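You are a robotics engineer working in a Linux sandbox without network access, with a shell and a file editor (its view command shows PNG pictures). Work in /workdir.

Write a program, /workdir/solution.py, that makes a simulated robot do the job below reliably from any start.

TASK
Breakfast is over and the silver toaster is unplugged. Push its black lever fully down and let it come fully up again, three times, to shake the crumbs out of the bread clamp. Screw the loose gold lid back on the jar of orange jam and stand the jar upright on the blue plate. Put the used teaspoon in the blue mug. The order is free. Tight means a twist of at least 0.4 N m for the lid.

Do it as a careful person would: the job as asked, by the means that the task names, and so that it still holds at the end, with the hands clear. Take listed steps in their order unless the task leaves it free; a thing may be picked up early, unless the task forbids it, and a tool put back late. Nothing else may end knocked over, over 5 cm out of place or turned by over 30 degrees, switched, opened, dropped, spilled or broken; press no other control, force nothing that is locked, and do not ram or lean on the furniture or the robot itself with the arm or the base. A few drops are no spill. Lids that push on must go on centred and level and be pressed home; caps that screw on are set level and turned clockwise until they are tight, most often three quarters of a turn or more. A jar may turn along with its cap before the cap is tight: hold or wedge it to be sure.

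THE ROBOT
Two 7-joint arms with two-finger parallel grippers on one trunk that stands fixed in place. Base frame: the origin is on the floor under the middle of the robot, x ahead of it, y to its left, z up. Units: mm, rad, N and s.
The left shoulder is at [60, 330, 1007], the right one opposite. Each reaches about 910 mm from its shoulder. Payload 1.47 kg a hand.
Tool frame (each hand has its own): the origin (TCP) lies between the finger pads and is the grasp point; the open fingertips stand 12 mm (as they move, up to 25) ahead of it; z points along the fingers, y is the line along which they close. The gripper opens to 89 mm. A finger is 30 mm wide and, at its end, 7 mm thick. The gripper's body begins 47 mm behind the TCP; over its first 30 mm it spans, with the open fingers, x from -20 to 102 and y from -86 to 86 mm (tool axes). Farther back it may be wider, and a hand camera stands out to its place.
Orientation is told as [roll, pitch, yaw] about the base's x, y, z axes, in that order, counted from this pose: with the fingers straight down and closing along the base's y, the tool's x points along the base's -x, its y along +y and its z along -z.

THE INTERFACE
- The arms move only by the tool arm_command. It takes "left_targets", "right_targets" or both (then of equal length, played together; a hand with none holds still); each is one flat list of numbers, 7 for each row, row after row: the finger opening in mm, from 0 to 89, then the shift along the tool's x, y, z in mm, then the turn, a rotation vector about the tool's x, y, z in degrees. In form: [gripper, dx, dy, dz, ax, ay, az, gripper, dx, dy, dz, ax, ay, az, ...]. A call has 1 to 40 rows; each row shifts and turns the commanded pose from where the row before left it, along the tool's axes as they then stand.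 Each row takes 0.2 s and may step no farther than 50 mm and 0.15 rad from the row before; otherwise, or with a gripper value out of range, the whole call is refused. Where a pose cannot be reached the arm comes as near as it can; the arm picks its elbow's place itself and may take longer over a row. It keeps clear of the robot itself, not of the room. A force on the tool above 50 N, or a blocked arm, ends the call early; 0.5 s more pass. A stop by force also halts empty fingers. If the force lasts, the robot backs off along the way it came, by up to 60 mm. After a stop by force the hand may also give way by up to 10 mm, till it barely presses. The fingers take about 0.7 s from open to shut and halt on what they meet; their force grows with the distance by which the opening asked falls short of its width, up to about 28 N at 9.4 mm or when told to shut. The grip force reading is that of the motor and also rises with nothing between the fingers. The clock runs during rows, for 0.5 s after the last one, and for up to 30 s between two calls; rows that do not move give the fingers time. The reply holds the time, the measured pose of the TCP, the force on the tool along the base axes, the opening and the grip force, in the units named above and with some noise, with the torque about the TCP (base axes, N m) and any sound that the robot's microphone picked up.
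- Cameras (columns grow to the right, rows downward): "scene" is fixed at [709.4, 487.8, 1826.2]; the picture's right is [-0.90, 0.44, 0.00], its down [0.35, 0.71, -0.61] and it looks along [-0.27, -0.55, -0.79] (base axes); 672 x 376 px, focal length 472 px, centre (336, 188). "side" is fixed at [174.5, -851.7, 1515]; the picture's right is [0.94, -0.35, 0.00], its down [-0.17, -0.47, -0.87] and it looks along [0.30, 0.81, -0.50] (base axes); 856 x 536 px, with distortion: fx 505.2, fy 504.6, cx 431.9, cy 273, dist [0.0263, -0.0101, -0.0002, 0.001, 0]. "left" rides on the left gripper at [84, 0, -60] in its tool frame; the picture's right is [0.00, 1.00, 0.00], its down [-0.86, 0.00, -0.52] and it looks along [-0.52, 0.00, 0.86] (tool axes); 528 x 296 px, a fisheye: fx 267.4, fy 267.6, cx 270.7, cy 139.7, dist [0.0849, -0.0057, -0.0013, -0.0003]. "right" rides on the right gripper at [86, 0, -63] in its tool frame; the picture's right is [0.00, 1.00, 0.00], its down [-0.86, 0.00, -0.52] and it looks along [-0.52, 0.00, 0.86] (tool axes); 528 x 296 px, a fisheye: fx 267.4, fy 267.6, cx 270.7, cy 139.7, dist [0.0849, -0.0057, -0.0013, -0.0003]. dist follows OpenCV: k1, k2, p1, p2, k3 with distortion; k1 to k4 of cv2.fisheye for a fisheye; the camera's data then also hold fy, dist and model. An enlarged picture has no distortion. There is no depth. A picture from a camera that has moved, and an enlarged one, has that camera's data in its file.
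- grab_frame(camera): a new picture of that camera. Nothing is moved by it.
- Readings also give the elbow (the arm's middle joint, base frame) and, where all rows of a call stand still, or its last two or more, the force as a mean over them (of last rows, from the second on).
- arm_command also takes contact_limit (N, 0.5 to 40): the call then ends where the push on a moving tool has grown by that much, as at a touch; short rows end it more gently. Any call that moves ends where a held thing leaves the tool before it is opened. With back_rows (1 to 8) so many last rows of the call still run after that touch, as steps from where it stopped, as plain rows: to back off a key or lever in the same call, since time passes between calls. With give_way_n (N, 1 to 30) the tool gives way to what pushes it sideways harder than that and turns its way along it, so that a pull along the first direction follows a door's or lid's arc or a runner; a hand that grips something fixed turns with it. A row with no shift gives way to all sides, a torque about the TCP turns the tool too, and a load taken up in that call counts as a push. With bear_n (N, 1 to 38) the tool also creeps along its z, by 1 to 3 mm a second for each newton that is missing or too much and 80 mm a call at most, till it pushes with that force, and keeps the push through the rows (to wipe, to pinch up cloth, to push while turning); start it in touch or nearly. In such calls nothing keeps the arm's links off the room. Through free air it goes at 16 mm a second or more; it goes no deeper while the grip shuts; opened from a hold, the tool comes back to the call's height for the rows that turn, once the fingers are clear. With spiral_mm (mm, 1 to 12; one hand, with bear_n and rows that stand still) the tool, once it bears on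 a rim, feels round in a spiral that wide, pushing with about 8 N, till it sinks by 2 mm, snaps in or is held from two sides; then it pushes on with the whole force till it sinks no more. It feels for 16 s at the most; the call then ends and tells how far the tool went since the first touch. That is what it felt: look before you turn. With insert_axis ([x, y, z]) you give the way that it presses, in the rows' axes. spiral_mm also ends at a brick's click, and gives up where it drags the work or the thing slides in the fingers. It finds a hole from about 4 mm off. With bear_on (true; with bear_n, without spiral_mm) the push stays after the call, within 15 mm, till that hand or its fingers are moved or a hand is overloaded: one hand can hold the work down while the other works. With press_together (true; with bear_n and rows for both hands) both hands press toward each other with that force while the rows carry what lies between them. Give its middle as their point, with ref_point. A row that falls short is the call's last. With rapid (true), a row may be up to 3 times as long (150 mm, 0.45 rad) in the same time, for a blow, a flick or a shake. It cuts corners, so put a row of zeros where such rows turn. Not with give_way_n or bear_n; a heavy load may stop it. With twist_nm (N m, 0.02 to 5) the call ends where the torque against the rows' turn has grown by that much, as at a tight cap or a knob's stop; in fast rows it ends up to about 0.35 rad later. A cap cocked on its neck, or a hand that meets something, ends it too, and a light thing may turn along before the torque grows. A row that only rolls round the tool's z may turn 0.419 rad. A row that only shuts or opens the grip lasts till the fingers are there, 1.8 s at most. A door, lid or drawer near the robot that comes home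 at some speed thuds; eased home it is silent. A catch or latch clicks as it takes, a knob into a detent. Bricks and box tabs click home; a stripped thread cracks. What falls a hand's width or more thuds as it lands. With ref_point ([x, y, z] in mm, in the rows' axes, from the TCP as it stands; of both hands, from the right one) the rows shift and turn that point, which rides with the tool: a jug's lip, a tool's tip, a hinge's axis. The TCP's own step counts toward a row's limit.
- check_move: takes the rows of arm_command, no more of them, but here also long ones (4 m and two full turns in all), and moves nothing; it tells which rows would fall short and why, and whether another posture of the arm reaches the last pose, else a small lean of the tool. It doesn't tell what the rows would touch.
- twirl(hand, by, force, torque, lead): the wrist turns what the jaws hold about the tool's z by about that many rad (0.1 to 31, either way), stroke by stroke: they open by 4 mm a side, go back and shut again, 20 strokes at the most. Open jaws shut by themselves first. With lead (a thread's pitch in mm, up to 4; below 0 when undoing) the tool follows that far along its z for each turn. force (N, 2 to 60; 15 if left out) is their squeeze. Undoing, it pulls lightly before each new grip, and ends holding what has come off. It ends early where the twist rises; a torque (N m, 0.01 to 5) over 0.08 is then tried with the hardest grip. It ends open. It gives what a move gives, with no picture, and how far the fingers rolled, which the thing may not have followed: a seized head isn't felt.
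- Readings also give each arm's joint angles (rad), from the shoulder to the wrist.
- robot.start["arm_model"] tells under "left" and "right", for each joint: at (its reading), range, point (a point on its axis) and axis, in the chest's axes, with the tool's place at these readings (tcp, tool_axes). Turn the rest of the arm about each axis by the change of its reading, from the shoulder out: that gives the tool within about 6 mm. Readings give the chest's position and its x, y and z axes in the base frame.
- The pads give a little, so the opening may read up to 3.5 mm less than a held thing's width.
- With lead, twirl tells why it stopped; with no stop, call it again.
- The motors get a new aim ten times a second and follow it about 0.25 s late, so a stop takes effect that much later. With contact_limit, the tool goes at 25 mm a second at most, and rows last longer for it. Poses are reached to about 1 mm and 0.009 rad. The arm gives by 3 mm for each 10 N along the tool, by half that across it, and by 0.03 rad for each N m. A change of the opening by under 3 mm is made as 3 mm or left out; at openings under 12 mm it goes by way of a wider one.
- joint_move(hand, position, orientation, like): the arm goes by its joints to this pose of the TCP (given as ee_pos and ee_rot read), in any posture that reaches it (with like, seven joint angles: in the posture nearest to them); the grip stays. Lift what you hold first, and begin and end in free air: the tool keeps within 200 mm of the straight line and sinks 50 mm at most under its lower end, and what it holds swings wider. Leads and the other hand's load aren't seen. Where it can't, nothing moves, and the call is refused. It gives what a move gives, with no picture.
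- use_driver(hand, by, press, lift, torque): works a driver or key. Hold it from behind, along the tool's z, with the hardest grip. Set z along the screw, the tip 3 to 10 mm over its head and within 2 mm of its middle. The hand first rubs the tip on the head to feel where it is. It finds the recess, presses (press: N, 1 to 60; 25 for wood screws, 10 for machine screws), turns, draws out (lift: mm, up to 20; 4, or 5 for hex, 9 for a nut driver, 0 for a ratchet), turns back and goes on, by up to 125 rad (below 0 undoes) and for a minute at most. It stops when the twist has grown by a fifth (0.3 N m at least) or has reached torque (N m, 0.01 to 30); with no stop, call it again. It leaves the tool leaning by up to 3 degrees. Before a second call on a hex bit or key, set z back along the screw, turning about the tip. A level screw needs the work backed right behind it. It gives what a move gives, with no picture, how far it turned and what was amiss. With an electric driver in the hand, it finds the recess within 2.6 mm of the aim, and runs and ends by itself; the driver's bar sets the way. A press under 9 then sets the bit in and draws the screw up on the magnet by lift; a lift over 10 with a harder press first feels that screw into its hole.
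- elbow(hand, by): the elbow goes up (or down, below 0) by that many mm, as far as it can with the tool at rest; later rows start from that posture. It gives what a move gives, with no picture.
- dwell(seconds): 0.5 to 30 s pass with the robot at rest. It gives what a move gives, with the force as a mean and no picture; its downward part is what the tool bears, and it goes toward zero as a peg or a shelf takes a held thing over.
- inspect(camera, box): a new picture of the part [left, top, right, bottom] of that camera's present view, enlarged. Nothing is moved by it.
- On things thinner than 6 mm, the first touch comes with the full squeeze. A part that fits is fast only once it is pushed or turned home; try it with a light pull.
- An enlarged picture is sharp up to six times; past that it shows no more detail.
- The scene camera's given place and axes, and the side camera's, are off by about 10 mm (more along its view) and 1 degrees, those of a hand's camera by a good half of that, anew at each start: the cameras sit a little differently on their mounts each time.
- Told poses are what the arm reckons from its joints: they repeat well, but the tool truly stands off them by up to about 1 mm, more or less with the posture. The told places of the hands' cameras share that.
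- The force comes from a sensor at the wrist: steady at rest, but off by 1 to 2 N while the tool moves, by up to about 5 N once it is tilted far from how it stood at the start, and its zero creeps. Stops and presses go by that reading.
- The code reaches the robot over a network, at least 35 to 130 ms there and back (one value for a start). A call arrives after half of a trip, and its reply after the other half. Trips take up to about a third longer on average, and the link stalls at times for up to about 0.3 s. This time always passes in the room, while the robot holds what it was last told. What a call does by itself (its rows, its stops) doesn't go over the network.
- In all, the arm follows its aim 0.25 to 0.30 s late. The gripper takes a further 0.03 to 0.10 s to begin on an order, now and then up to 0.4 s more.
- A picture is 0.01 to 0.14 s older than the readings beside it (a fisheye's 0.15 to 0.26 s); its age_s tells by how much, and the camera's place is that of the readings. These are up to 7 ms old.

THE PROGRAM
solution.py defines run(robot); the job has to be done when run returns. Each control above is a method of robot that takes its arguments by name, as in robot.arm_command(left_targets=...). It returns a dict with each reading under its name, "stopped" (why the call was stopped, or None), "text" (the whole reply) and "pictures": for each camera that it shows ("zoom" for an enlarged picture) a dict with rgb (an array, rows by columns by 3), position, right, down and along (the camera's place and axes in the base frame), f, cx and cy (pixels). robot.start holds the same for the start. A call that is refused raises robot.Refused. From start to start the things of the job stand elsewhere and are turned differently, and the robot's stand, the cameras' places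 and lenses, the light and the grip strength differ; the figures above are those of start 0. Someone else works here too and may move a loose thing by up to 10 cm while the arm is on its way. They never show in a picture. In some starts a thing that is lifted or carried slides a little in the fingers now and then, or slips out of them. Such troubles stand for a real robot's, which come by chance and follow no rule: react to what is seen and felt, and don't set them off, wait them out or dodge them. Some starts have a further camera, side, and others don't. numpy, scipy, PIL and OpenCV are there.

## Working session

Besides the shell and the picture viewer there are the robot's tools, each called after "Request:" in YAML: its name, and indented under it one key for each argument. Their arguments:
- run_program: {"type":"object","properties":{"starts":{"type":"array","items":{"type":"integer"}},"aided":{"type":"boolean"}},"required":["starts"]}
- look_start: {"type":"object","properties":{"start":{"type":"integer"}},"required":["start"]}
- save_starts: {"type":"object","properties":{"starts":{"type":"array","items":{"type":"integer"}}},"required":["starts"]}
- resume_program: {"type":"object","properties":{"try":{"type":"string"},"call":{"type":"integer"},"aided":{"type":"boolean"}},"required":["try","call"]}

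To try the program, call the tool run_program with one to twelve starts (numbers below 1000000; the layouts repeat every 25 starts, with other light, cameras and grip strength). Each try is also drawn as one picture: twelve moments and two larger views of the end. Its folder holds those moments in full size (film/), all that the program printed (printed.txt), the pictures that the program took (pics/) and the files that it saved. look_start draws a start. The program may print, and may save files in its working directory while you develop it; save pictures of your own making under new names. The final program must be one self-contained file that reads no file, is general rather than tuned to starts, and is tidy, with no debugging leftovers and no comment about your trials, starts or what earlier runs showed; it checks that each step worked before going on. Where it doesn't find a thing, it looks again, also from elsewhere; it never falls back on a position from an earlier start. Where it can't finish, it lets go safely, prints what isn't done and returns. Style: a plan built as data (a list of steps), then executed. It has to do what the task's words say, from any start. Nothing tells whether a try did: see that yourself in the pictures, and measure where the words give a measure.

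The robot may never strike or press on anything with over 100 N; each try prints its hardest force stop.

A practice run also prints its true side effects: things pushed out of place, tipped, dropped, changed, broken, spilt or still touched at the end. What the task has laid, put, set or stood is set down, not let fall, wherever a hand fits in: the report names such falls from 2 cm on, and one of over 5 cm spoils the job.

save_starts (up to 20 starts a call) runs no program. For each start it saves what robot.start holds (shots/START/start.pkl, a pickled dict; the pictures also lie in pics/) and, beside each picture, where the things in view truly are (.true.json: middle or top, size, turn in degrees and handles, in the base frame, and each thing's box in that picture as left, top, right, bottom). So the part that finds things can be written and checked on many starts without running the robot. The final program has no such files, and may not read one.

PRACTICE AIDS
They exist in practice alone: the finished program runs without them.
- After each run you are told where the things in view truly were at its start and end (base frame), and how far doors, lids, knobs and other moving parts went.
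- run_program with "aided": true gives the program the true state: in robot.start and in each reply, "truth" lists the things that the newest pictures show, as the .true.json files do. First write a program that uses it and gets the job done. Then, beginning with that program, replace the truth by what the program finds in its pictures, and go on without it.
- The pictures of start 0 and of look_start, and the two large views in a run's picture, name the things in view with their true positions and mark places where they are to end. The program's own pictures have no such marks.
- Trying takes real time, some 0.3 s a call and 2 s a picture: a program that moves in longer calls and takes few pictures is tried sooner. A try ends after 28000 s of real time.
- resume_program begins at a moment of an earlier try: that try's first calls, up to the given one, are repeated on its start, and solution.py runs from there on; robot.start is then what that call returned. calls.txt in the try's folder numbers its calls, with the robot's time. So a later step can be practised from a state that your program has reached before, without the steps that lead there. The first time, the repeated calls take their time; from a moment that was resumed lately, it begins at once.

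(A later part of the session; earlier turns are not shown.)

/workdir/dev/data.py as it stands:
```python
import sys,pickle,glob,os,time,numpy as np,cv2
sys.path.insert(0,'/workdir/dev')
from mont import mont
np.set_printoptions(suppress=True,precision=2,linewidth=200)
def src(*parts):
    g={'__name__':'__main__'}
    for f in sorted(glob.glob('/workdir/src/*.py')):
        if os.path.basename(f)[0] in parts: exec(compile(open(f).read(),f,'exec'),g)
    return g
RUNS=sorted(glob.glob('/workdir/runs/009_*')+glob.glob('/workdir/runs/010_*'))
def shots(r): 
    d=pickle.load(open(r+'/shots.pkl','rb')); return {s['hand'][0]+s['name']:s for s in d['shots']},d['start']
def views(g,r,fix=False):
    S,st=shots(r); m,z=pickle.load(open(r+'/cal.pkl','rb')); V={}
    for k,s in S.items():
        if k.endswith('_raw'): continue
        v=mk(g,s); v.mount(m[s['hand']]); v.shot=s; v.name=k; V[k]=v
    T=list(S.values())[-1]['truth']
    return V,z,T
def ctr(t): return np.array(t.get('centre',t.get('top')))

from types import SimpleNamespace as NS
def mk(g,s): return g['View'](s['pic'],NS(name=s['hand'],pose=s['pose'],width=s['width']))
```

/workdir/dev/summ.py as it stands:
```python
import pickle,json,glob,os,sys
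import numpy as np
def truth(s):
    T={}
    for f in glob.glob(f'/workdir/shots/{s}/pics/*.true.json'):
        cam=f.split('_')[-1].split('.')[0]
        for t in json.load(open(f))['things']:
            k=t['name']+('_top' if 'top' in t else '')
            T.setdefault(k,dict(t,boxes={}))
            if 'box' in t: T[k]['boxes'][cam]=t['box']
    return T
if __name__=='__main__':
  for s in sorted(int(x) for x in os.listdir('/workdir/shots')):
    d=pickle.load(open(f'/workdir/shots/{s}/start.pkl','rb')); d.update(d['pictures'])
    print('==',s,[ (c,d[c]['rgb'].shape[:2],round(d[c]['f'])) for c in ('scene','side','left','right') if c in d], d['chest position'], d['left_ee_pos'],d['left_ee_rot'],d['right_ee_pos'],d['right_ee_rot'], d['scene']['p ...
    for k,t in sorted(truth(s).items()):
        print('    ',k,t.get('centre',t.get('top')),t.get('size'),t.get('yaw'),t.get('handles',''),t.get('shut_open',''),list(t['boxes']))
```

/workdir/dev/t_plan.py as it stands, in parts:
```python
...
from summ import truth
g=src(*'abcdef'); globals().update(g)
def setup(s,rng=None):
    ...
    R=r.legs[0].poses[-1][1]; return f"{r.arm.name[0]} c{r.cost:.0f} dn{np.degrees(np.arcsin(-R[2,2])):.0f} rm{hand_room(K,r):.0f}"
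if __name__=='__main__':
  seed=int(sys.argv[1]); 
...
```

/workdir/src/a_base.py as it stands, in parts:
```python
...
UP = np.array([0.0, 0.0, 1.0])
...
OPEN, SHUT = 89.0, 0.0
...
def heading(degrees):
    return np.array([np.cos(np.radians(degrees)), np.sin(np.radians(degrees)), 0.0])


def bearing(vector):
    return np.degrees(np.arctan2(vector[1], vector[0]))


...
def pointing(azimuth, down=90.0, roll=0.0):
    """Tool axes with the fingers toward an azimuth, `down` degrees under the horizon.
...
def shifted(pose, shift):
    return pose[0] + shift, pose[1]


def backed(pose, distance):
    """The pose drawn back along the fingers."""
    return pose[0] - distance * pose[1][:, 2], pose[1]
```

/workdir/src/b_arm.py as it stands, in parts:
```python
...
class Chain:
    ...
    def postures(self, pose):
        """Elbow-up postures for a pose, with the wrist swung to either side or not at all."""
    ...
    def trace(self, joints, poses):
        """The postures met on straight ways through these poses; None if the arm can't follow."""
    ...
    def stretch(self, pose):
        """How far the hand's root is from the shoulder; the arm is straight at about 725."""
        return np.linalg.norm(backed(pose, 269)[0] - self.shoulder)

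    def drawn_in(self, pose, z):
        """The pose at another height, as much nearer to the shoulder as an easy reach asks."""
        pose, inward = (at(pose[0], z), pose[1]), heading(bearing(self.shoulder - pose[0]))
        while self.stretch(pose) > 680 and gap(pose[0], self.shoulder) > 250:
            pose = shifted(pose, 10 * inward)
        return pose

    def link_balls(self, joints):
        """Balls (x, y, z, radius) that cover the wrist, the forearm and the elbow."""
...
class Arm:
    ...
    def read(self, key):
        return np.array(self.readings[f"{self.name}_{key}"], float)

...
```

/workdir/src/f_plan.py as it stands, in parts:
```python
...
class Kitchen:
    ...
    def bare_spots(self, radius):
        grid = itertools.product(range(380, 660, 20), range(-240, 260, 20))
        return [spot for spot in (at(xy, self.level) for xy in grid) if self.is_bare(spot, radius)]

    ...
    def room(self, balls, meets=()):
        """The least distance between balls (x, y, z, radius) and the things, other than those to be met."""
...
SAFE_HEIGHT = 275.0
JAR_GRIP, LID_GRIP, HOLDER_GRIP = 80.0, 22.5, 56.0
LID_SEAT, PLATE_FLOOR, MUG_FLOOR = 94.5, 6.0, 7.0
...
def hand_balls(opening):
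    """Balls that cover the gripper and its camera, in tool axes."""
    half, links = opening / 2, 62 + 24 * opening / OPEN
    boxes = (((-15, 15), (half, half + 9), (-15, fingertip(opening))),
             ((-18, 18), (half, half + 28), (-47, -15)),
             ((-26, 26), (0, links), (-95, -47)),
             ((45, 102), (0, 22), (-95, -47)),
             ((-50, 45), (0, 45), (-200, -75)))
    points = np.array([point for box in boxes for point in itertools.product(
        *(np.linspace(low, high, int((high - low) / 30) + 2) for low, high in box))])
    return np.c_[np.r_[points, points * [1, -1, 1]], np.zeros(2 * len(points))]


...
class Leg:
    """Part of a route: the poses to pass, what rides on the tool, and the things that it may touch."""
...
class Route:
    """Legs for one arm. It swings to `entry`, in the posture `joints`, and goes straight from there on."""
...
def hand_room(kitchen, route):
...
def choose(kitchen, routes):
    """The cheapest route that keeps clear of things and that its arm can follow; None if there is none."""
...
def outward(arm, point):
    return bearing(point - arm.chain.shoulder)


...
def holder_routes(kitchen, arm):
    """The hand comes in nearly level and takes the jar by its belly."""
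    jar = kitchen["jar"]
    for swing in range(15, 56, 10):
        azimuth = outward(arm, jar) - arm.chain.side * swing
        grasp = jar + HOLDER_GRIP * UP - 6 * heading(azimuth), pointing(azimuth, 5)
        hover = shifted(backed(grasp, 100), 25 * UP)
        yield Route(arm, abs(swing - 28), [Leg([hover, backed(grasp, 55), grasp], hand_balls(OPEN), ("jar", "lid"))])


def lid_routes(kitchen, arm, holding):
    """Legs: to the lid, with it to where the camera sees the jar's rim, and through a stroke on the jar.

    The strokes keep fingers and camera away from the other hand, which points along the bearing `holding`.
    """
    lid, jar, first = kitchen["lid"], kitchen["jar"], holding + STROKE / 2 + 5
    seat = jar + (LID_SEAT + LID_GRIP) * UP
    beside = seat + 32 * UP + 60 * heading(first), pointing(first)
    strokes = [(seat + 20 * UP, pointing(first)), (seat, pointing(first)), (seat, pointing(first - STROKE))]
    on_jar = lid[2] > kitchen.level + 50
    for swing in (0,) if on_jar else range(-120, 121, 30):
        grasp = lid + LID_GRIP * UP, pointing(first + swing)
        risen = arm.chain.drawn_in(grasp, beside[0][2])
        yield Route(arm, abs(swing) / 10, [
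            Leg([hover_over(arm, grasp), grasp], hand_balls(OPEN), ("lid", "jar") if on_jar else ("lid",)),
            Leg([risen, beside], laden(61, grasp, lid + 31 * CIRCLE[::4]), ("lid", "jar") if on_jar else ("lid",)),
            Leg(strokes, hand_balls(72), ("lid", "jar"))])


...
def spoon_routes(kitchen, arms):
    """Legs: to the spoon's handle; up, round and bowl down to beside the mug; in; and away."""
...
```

View /workdir/runs/011_start1/pics/015_zoom.png

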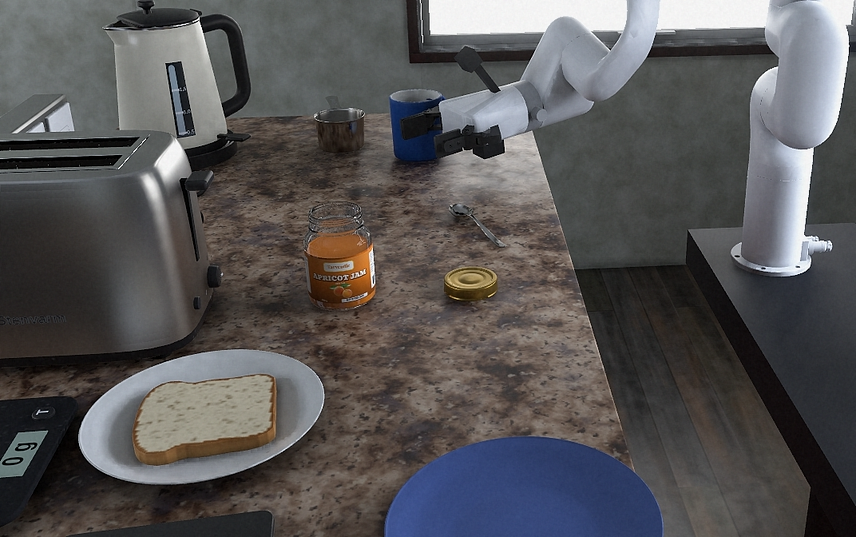

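View /workdir/runs/011_start1/film.png

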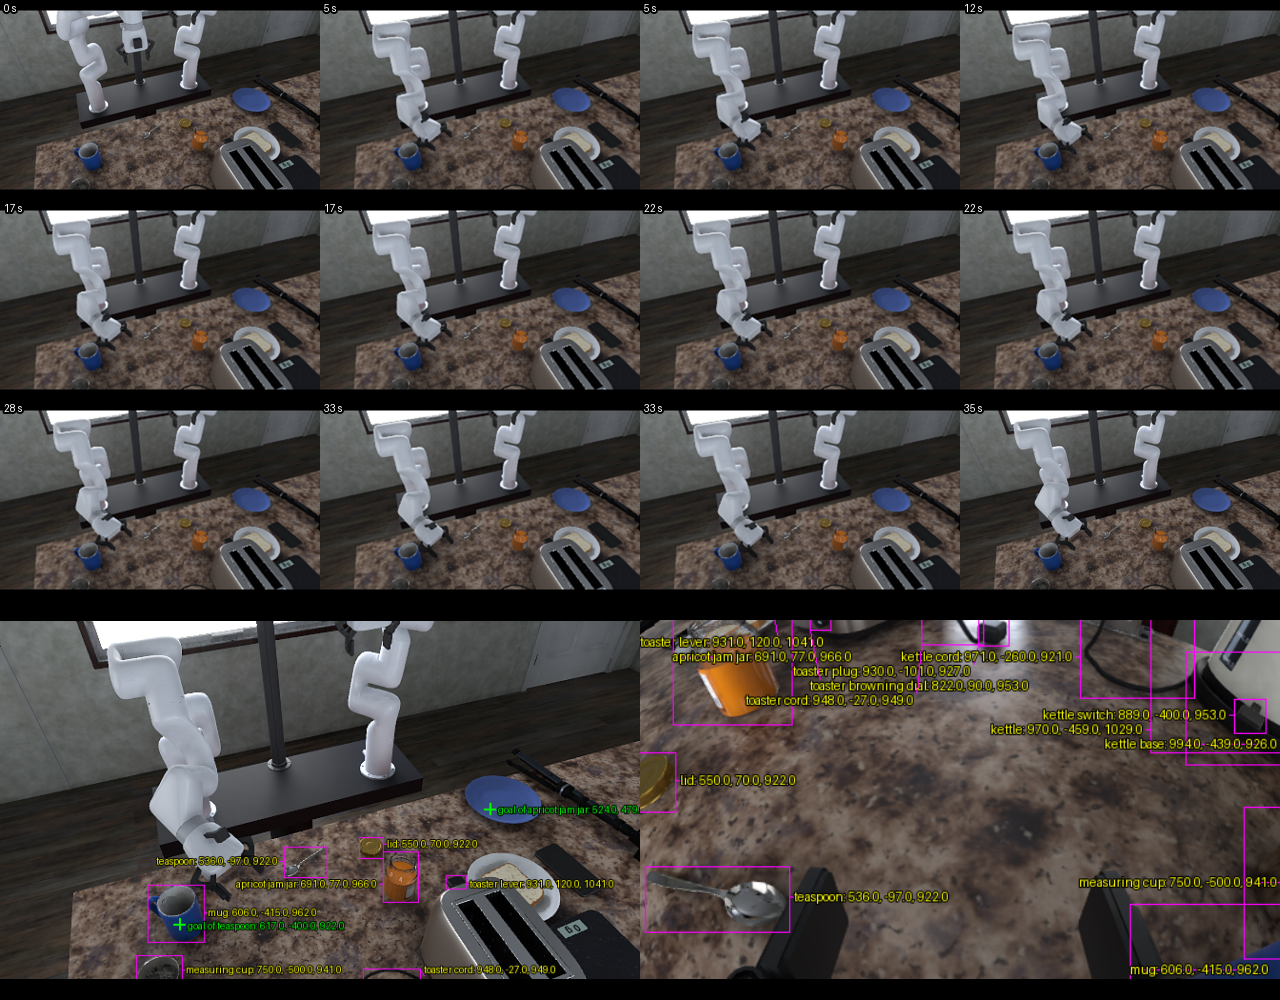

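```bash
cd /workdir && python - <<'E'
s=open('src/f_plan.py').read()
s=s.replace("""             ((-50, 45), (0, 45), (-200, -75)))""","""             ((-55, 45), (0, 40), (-105, -82)),
             ((-45, 45), (0, 45), (-200, -105)))""")
s=s.replace("""    for swing in range(15, 56, 10):
        azimuth = outward(arm, jar) - arm.chain.side * swing
        grasp = jar + HOLDER_GRIP * UP - 6 * heading(azimuth), pointing(azimuth, 5)
        hover = shifted(backed(grasp, 100), 25 * UP)
        yield Route(arm, abs(swing - 28), [Leg([hover, backed(grasp, 55), grasp], hand_balls(OPEN), ("jar", "lid"))])""",
"""    for swing in range(-5, 66, 10):
        azimuth = outward(arm, jar) - arm.chain.side * swing
        grasp = jar + HOLDER_GRIP * UP - 6 * heading(azimuth), pointing(azimuth, 5)
        way_in = [shifted(backed(grasp, back), up * UP) for back, up in ((100, 45), (25, 25), (0, 0))]
        yield Route(arm, abs(swing - 28), [Leg(way_in, hand_balls(OPEN), ("jar", "lid"))])""")
s=s.replace("JAR_GRIP, LID_GRIP, HOLDER_GRIP = 80.0, 22.5, 56.0","JAR_GRIP, LID_GRIP, HOLDER_GRIP = 80.0, 22.5, 58.0")
open('src/f_plan.py','w').write(s)
E
python dev/t_plan.py 0
```

```text
 0  jar[ 552 -107] feel ok | hold l c3 dn5 rm14 / r c0 dn90 rm24 | serve l c47 dn70 rm80 | lever l c37 dn45 rm43 | spoon r c10 dn75 rm30 1s
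 1  jar[691  77] feel ok | move l c47 dn70 rm26[480 180] | hold r c3 dn5 rm32 / l c3 dn90 rm11 | serve l c40 dn90 rm165 | lever l c39 dn45 rm43 | spoon r c12 dn75 rm28 1s
 2  jar[617 -96] feel ok | hold l c17 dn5 rm6 / r c0 dn90 rm21 | serve r c47 dn70 rm29 | lever l c36 dn45 rm43 | spoon r c40 dn90 rm28 1s
 3  jar[464 134] feel ok | move NONE!!! | hold NONE!!! | serve l c40 dn90 rm182 | lever l c37 dn45 rm43 | spoon r c15 dn75 rm30 3s
 4  jar[556 -75] feel ok | hold l c3 dn5 rm77 / r c0 dn90 rm24 | serve l c47 dn70 rm115 | lever l c34 dn45 rm43 | spoon r c9 dn75 rm30 1s
 5  jar[709  53] feel ok | move l c60 dn40 rm13[540 -60] | hold l c3 dn5 rm19 / r c0 dn90 rm23 | serve l c47 dn70 rm57 | lever l c37 dn45 rm43 | spoon r c12 dn75 rm30 1s
 6  jar[676  17] feel ok | move l c47 dn70 rm47[520 -20] | hold l c3 dn5 rm23 / r c9 dn90 rm24 | serve l c40 dn90 rm116 | lever l c36 dn45 rm43 | spoon r c10 dn75 rm25 1s
 7  jar[ 631 -138] feel ok | hold l c17 dn5 rm49 / r c0 dn90 rm24 | serve r c47 dn70 rm99 | lever l c37 dn45 rm43 | spoon r c9 dn75 rm10 1s
 8  jar[666 -13] feel ok | move l c47 dn70 rm34[ 440 -100] | hold l c3 dn5 rm63 / r c6 dn90 rm24 | serve l c40 dn90 rm82 | lever l c37 dn45 rm43 | spoon r c10 dn75 rm29 2s
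 9  jar[ 734 -139] feel ok | move r c47 dn70 rm48[480 -60] | hold l c3 dn5 rm66 / r c0 dn90 rm20 | serve l c40 dn90 rm75 | lever l c34 dn45 rm43 | spoon r c11 dn75 rm30 2s
10  jar[ 572 -194] feel ok | hold l c3 dn5 rm32 / r c0 dn90 rm24 | serve r c47 dn70 rm54 | lever l c36 dn45 rm43 | spoon r c39 dn90 rm30 1s
11  jar[572  82] feel ok | hold r c3 dn5 rm42 / l c6 dn90 rm24 | serve l c40 dn90 rm35 | lever l c34 dn45 rm43 | spoon r c11 dn75 rm30 1s
12  jar[666 -28] feel ok | move l c47 dn70 rm74[520 -20] | hold l c3 dn5 rm50 / r c9 dn90 rm24 | serve l c40 dn90 rm120 | lever l c36 dn45 rm43 | spoon r c30 dn75 rm9 1s
13  jar[ 723 -160] feel ok | move r c47 dn70 rm46[580 -80] | hold l c3 dn5 rm20 / r c12 dn90 rm24 | serve l c47 dn70 rm25 | lever l c37 dn45 rm43 | spoon r c14 dn75 rm30 1s
14  jar[ 699 -231] feel ok | move r c47 dn70 rm26[ 400 -100] | hold l c3 dn5 rm96 / r c6 dn90 rm24 | serve l c40 dn90 rm64 | lever l c35 dn45 rm43 | spoon r c14 dn75 rm29 2s
15  jar[637  29] feel ok | move l c47 dn70 rm26[420 -80] | hold l c3 dn5 rm32 / r c6 dn90 rm24 | serve l c40 dn90 rm75 | lever l c37 dn45 rm43 | spoon r c10 dn75 rm30 2s
16  jar[701 -34] feel ok | move r c47 dn70 rm69[520 -20] | hold l c3 dn5 rm22 / r c9 dn90 rm24 | serve l c40 dn90 rm94 | lever l c36 dn45 rm43 | spoon r c11 dn75 rm30 1s
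17  jar[660 -30] feel ok | move l c47 dn70 rm39[ 440 -100] | hold l c3 dn5 rm25 / r c6 dn90 rm24 | serve l c40 dn90 rm38 | lever l c37 dn45 rm43 | spoon r c9 dn75 rm28 2s
18  jar[ 802 -115] feel ok | move r c55 dn55 rm26[540 -60] | hold l c3 dn5 rm26 / r c0 dn90 rm23 | serve l c47 dn70 rm64 | lever l c47 dn55 rm29 | spoon r c10 dn75 rm28 1s
19  jar[ 786 -187] feel ok | move r c52 dn55 rm27[ 420 -220] | hold l c3 dn5 rm22 / r c0 dn90 rm24 | serve l c47 dn70 rm41 | lever l c37 dn45 rm43 | spoon r c13 dn75 rm30 1s
20  jar[671 -54] feel ok | move r c47 dn70 rm33[600 -60] | hold l c17 dn5 rm37 / r c3 dn90 rm11 | serve l c47 dn70 rm91 | lever l c37 dn45 rm43 | spoon r c11 dn75 rm27 2s
21  jar[716 -80] feel ok | move r c60 dn40 rm26[400 140] | hold r c3 dn5 rm40 / l c6 dn90 rm24 | serve l c40 dn90 rm145 | lever l c35 dn45 rm43 | spoon r c31 dn75 rm11 2s
22  jar[694  75] feel ok | move l c60 dn40 rm20[ 640 -140] | hold l c27 dn5 rm10 / r c0 dn90 rm24 | serve r c47 dn70 rm53 | lever l c37 dn45 rm43 | spoon r c11 dn75 rm30 1s
23  jar[670  11] feel ok | move l c52 dn55 rm31[ 440 -100] | hold l c3 dn5 rm12 / r c9 dn90 rm24 | serve l c40 dn90 rm79 | lever l c37 dn45 rm43 | spoon r c10 dn75 rm29 2s
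24  jar[654  35] feel ok | move l c55 dn55 rm10[580   0] | hold l c27 dn5 rm9 / r c0 dn90 rm15 | serve l c47 dn70 rm66 | lever l c35 dn45 rm43 | spoon r c12 dn75 rm30 2s
```

```bash
cd /workdir && cat > dev/t_dbg.py <<'E'
from t_plan import *
import t_plan
def why(K,r):
    ch,poses=r.arm.chain,[p for l in r.legs for p in l.poses]
    st=max(ch.stretch(p) for p in poses)
    if st>718: return f'stretch {st:.0f}'
    r.entry=ch.drawn_in(poses[0],max(poses[0][0][2],K.level+SAFE_HEIGHT))
    rm=hand_room(K,r)
    if rm<=6:
        per={n:round(hand_room(replace(K,places={**{k:v for k,v in K.places.items() if k in(n,'spoon')}}),r)) for n in K.places}
        return f'room {per}'
    o=[]
    for q in ch.postures(r.entry):
        p=ch.trace(q,[r.entry,*poses])
        o.append('notrace' if not p else f'links {K.room(np.concatenate([ch.link_balls(j) for j in p])):.0f}')
    return f'rm {rm:.0f} {o}'
if __name__=='__main__':
  K,arms=setup(3)
  print(len(K.bare_spots(50)),[s[:2].astype(int).tolist() for s in K.bare_spots(50) if K.room(np.array([[*s+5*UP,0]]),('jar',))>=95])
  for a in arms:
    for r in holder_routes(K,a): print(a.name,round(bearing(r.legs[0].poses[-1][1][:,2])),why(K,r))
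E
cd dev && python t_dbg.py
```

```text
Traceback (most recent call last):
  File "/workdir/dev/t_dbg.py", line 1, in <module>
    from t_plan import *
  File "/workdir/dev/t_plan.py", line 24, in <module>
    seed=int(sys.argv[1]);
             ~~~~~~~~^^^
IndexError: list index out of range
```

```bash
cd /workdir/dev && sed -i "s/g=src(\*'abcdef'); globals().update(g)/g=src(*'abcdef'); globals().update({k:v for k,v in g.items() if k!='__name__'})/" t_plan.py && python t_dbg.py
```

```text
166 [[580, 120], [600, -240], [600, 100], [600, 120], [600, 140], [620, 80], [620, 100], [620, 120], [620, 140], [620, 160], [640, 60], [640, 80], [640, 100], [640, 120], [640, 140], [640, 160]]
left -21 rm 16 []
left -31 rm 16 []
left -41 rm 9 ['notrace']
left -51 room {'lid': 267, 'jar': 267, 'mug': 244, 'plate': 0, 'spoon': 267, 'lever': 246}
left -61 room {'lid': 257, 'jar': 257, 'mug': 252, 'plate': 0, 'spoon': 257, 'lever': 240}
left -71 room {'lid': 249, 'jar': 249, 'mug': 249, 'plate': 0, 'spoon': 249, 'lever': 234}
left -81 room {'lid': 241, 'jar': 241, 'mug': 241, 'plate': 0, 'spoon': 241, 'lever': 224}
left -91 room {'lid': 235, 'jar': 235, 'mug': 235, 'plate': 0, 'spoon': 235, 'lever': 212}
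right 44 rm 54 ['notrace']
right 54 rm 62 ['notrace']
right 64 rm 34 ['links 39']
right 74 room {'lid': 171, 'jar': 171, 'mug': 2, 'plate': 78, 'spoon': 171, 'lever': 171}
right 84 room {'lid': 156, 'jar': 156, 'mug': 0, 'plate': 82, 'spoon': 156, 'lever': 156}
right 94 room {'lid': 135, 'jar': 135, 'mug': 0, 'plate': 74, 'spoon': 135, 'lever': 135}
right 104 room {'lid': 102, 'jar': 102, 'mug': 0, 'plate': 66, 'spoon': 102, 'lever': 102}
right 114 rm 38 ['links -45']
```

```bash
cd /workdir && python - <<'E'
s=open('src/f_plan.py').read()
s=s.replace("""    for swing in (0,) if on_jar else range(-120, 121, 30):
        grasp = lid + LID_GRIP * UP, pointing(first + swing)""","""    for swing in (0,) if on_jar else range(-175, 176, 25):
        grasp = lid + LID_GRIP * UP, pointing(first + swing)""")
open('src/f_plan.py','w').write(s)
E
python dev/t_plan.py 0 | grep -c NONE; (python dev/t_plan.py 1; python dev/t_plan.py 3) > /tmp/a.txt & (python dev/t_plan.py 2; python dev/t_plan.py 4) > /tmp/b.txt; wait; cat /tmp/a.txt /tmp/b.txt
```

```text
0
 2 mug jar[617 -96] feel ok | hold l c17 dn5 rm6 / r c0 dn90 rm21 | serve r c47 dn70 rm29 | lever l c36 dn45 rm43 | spoon NONE!!! 1s
 6 mug jar[676  17] feel ok | move l c47 dn70 rm47[520 -20] | hold l c3 dn5 rm23 / r c2 dn90 rm22 | serve l c40 dn90 rm86 | lever l c36 dn45 rm43 | spoon NONE!!! 2s
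```

```bash
cd /workdir/dev && cat > t_dbg2.py <<'E'
from t_dbg import *
for seed in (1,2,3,4):
  for s in (2,6):
    K,arms=setup(s,np.random.default_rng(seed*100+s))
    if K.moved!='mug': continue
    K.places['jar']=K['plate']+[0,0,6]; K.places['lid']=K['jar']+[0,0,95]
    if choose(K,spoon_routes(K,arms)): continue
    print(seed,s,K.places,K.bowl_bearing,K.handle_bearing)
    for r in list(spoon_routes(K,arms[1:]))[::4]: print(why(K,r))
E
python t_dbg2.py
```

```text
1 2 {'lid': array([ 415.,  163., 1016.]), 'jar': array([415., 163., 921.]), 'mug': array([ 468.61, -421.6 ,  915.  ]), 'plate': array([415., 163., 915.]), 'spoon': array([ 462., -287.,  915.]), 'lever': array([ 712.,   20., 1077.])} 91.0 -139.0Traceback (most recent call last):
  File "/workdir/dev/t_dbg2.py", line 9, in <module>
    for r in list(spoon_routes(K,arms[1:]))[::4]: print(why(K,r))
                                                        ~~~^^^^^
  File "/workdir/dev/t_dbg.py", line 10, in why
    per={n:round(hand_room(replace(K,places={**{k:v for k,v in K.places.items() if k in(n,'spoon')}}),r)) for n in K.places}
           ~~~~~^^^^^^^^^^^^^^^^^^^^^^^^^^^^^^^^^^^^^^^^^^^^^^^^^^^^^^^^^^^^^^^^^^^^^^^^^^^^^^^^^^^^^^^^^
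OverflowError: cannot convert float infinity to integer
```

```bash
cd /workdir/dev && sed -i 's/per={n:round(hand_room(\(.*\),r)) for n/per={n:float(np.round(hand_room(\1,r))) for n/' t_dbg.py && python t_dbg2.py 2>&1 | cut -c1-260
```

```text
1 2 {'lid': array([ 415.,  163., 1016.]), 'jar': array([415., 163., 921.]), 'mug': array([ 468.61, -421.6 ,  915.  ]), 'plate': array([415., 163., 915.]), 'spoon': array([ 462., -287.,  915.]), 'lever': array([ 712.,   20., 1077.])} 91.0 -139.0
room {'lid': 353.0, 'jar': 348.0, 'mug': 0.0, 'plate': 285.0, 'spoon': inf, 'lever': 277.0}
room {'lid': 353.0, 'jar': 348.0, 'mug': 0.0, 'plate': 285.0, 'spoon': inf, 'lever': 277.0}
room {'lid': 353.0, 'jar': 348.0, 'mug': 0.0, 'plate': 285.0, 'spoon': inf, 'lever': 277.0}
room {'lid': 353.0, 'jar': 348.0, 'mug': 0.0, 'plate': 285.0, 'spoon': inf, 'lever': 287.0}
room {'lid': 353.0, 'jar': 348.0, 'mug': 0.0, 'plate': 285.0, 'spoon': inf, 'lever': 287.0}
room {'lid': 353.0, 'jar': 348.0, 'mug': 0.0, 'plate': 285.0, 'spoon': inf, 'lever': 287.0}
room {'lid': 353.0, 'jar': 348.0, 'mug': 0.0, 'plate': 285.0, 'spoon': inf, 'lever': 294.0}
room {'lid': 353.0, 'jar': 348.0, 'mug': 0.0, 'plate': 285.0, 'spoon': inf, 'lever': 289.0}
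room {'lid': 353.0, 'jar': 348.0, 'mug': 0.0, 'plate': 285.0, 'spoon': inf, 'lever': 295.0}
room {'lid': 353.0, 'jar': 348.0, 'mug': 0.0, 'plate': 285.0, 'spoon': inf, 'lever': 274.0}
room {'lid': 353.0, 'jar': 348.0, 'mug': 0.0, 'plate': 285.0, 'spoon': inf, 'lever': 274.0}
room {'lid': 353.0, 'jar': 348.0, 'mug': 0.0, 'plate': 285.0, 'spoon': inf, 'lever': 277.0}
2 6 {'lid': array([ 465.,  307., 1016.]), 'jar': array([465., 307., 921.]), 'mug': array([ 519.74, -254.9 ,  915.  ]), 'plate': array([465., 307., 915.]), 'spoon': array([ 419., -210.,  915.]), 'lever': array([ 762.,  170., 1077.])} 95.0 111.0
room {'lid': 415.0, 'jar': 411.0, 'mug': 0.0, 'plate': 352.0, 'spoon': inf, 'lever': 328.0}
room {'lid': 415.0, 'jar': 411.0, 'mug': 0.0, 'plate': 352.0, 'spoon': inf, 'lever': 328.0}
room {'lid': 415.0, 'jar': 411.0, 'mug': 0.0, 'plate': 352.0, 'spoon': inf, 'lever': 328.0}
room {'lid': 418.0, 'jar': 414.0, 'mug': 0.0, 'plate': 352.0, 'spoon': inf, 'lever': 339.0}
room {'lid': 418.0, 'jar': 414.0, 'mug': 0.0, 'plate': 352.0, 'spoon': inf, 'lever': 339.0}
room {'lid': 418.0, 'jar': 414.0, 'mug': 0.0, 'plate': 352.0, 'spoon': inf, 'lever': 339.0}
room {'lid': 421.0, 'jar': 416.0, 'mug': 0.0, 'plate': 352.0, 'spoon': inf, 'lever': 347.0}
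room {'lid': 421.0, 'jar': 416.0, 'mug': 0.0, 'plate': 352.0, 'spoon': inf, 'lever': 347.0}
room {'lid': 421.0, 'jar': 416.0, 'mug': 0.0, 'plate': 352.0, 'spoon': inf, 'lever': 347.0}
room {'lid': 421.0, 'jar': 416.0, 'mug': 0.0, 'plate': 352.0, 'spoon': inf, 'lever': 355.0}
room {'lid': 421.0, 'jar': 416.0, 'mug': 0.0, 'plate': 352.0, 'spoon': inf, 'lever': 355.0}
room {'lid': 421.0, 'jar': 416.0, 'mug': 0.0, 'plate': 352.0, 'spoon': inf, 'lever': 355.0}
```

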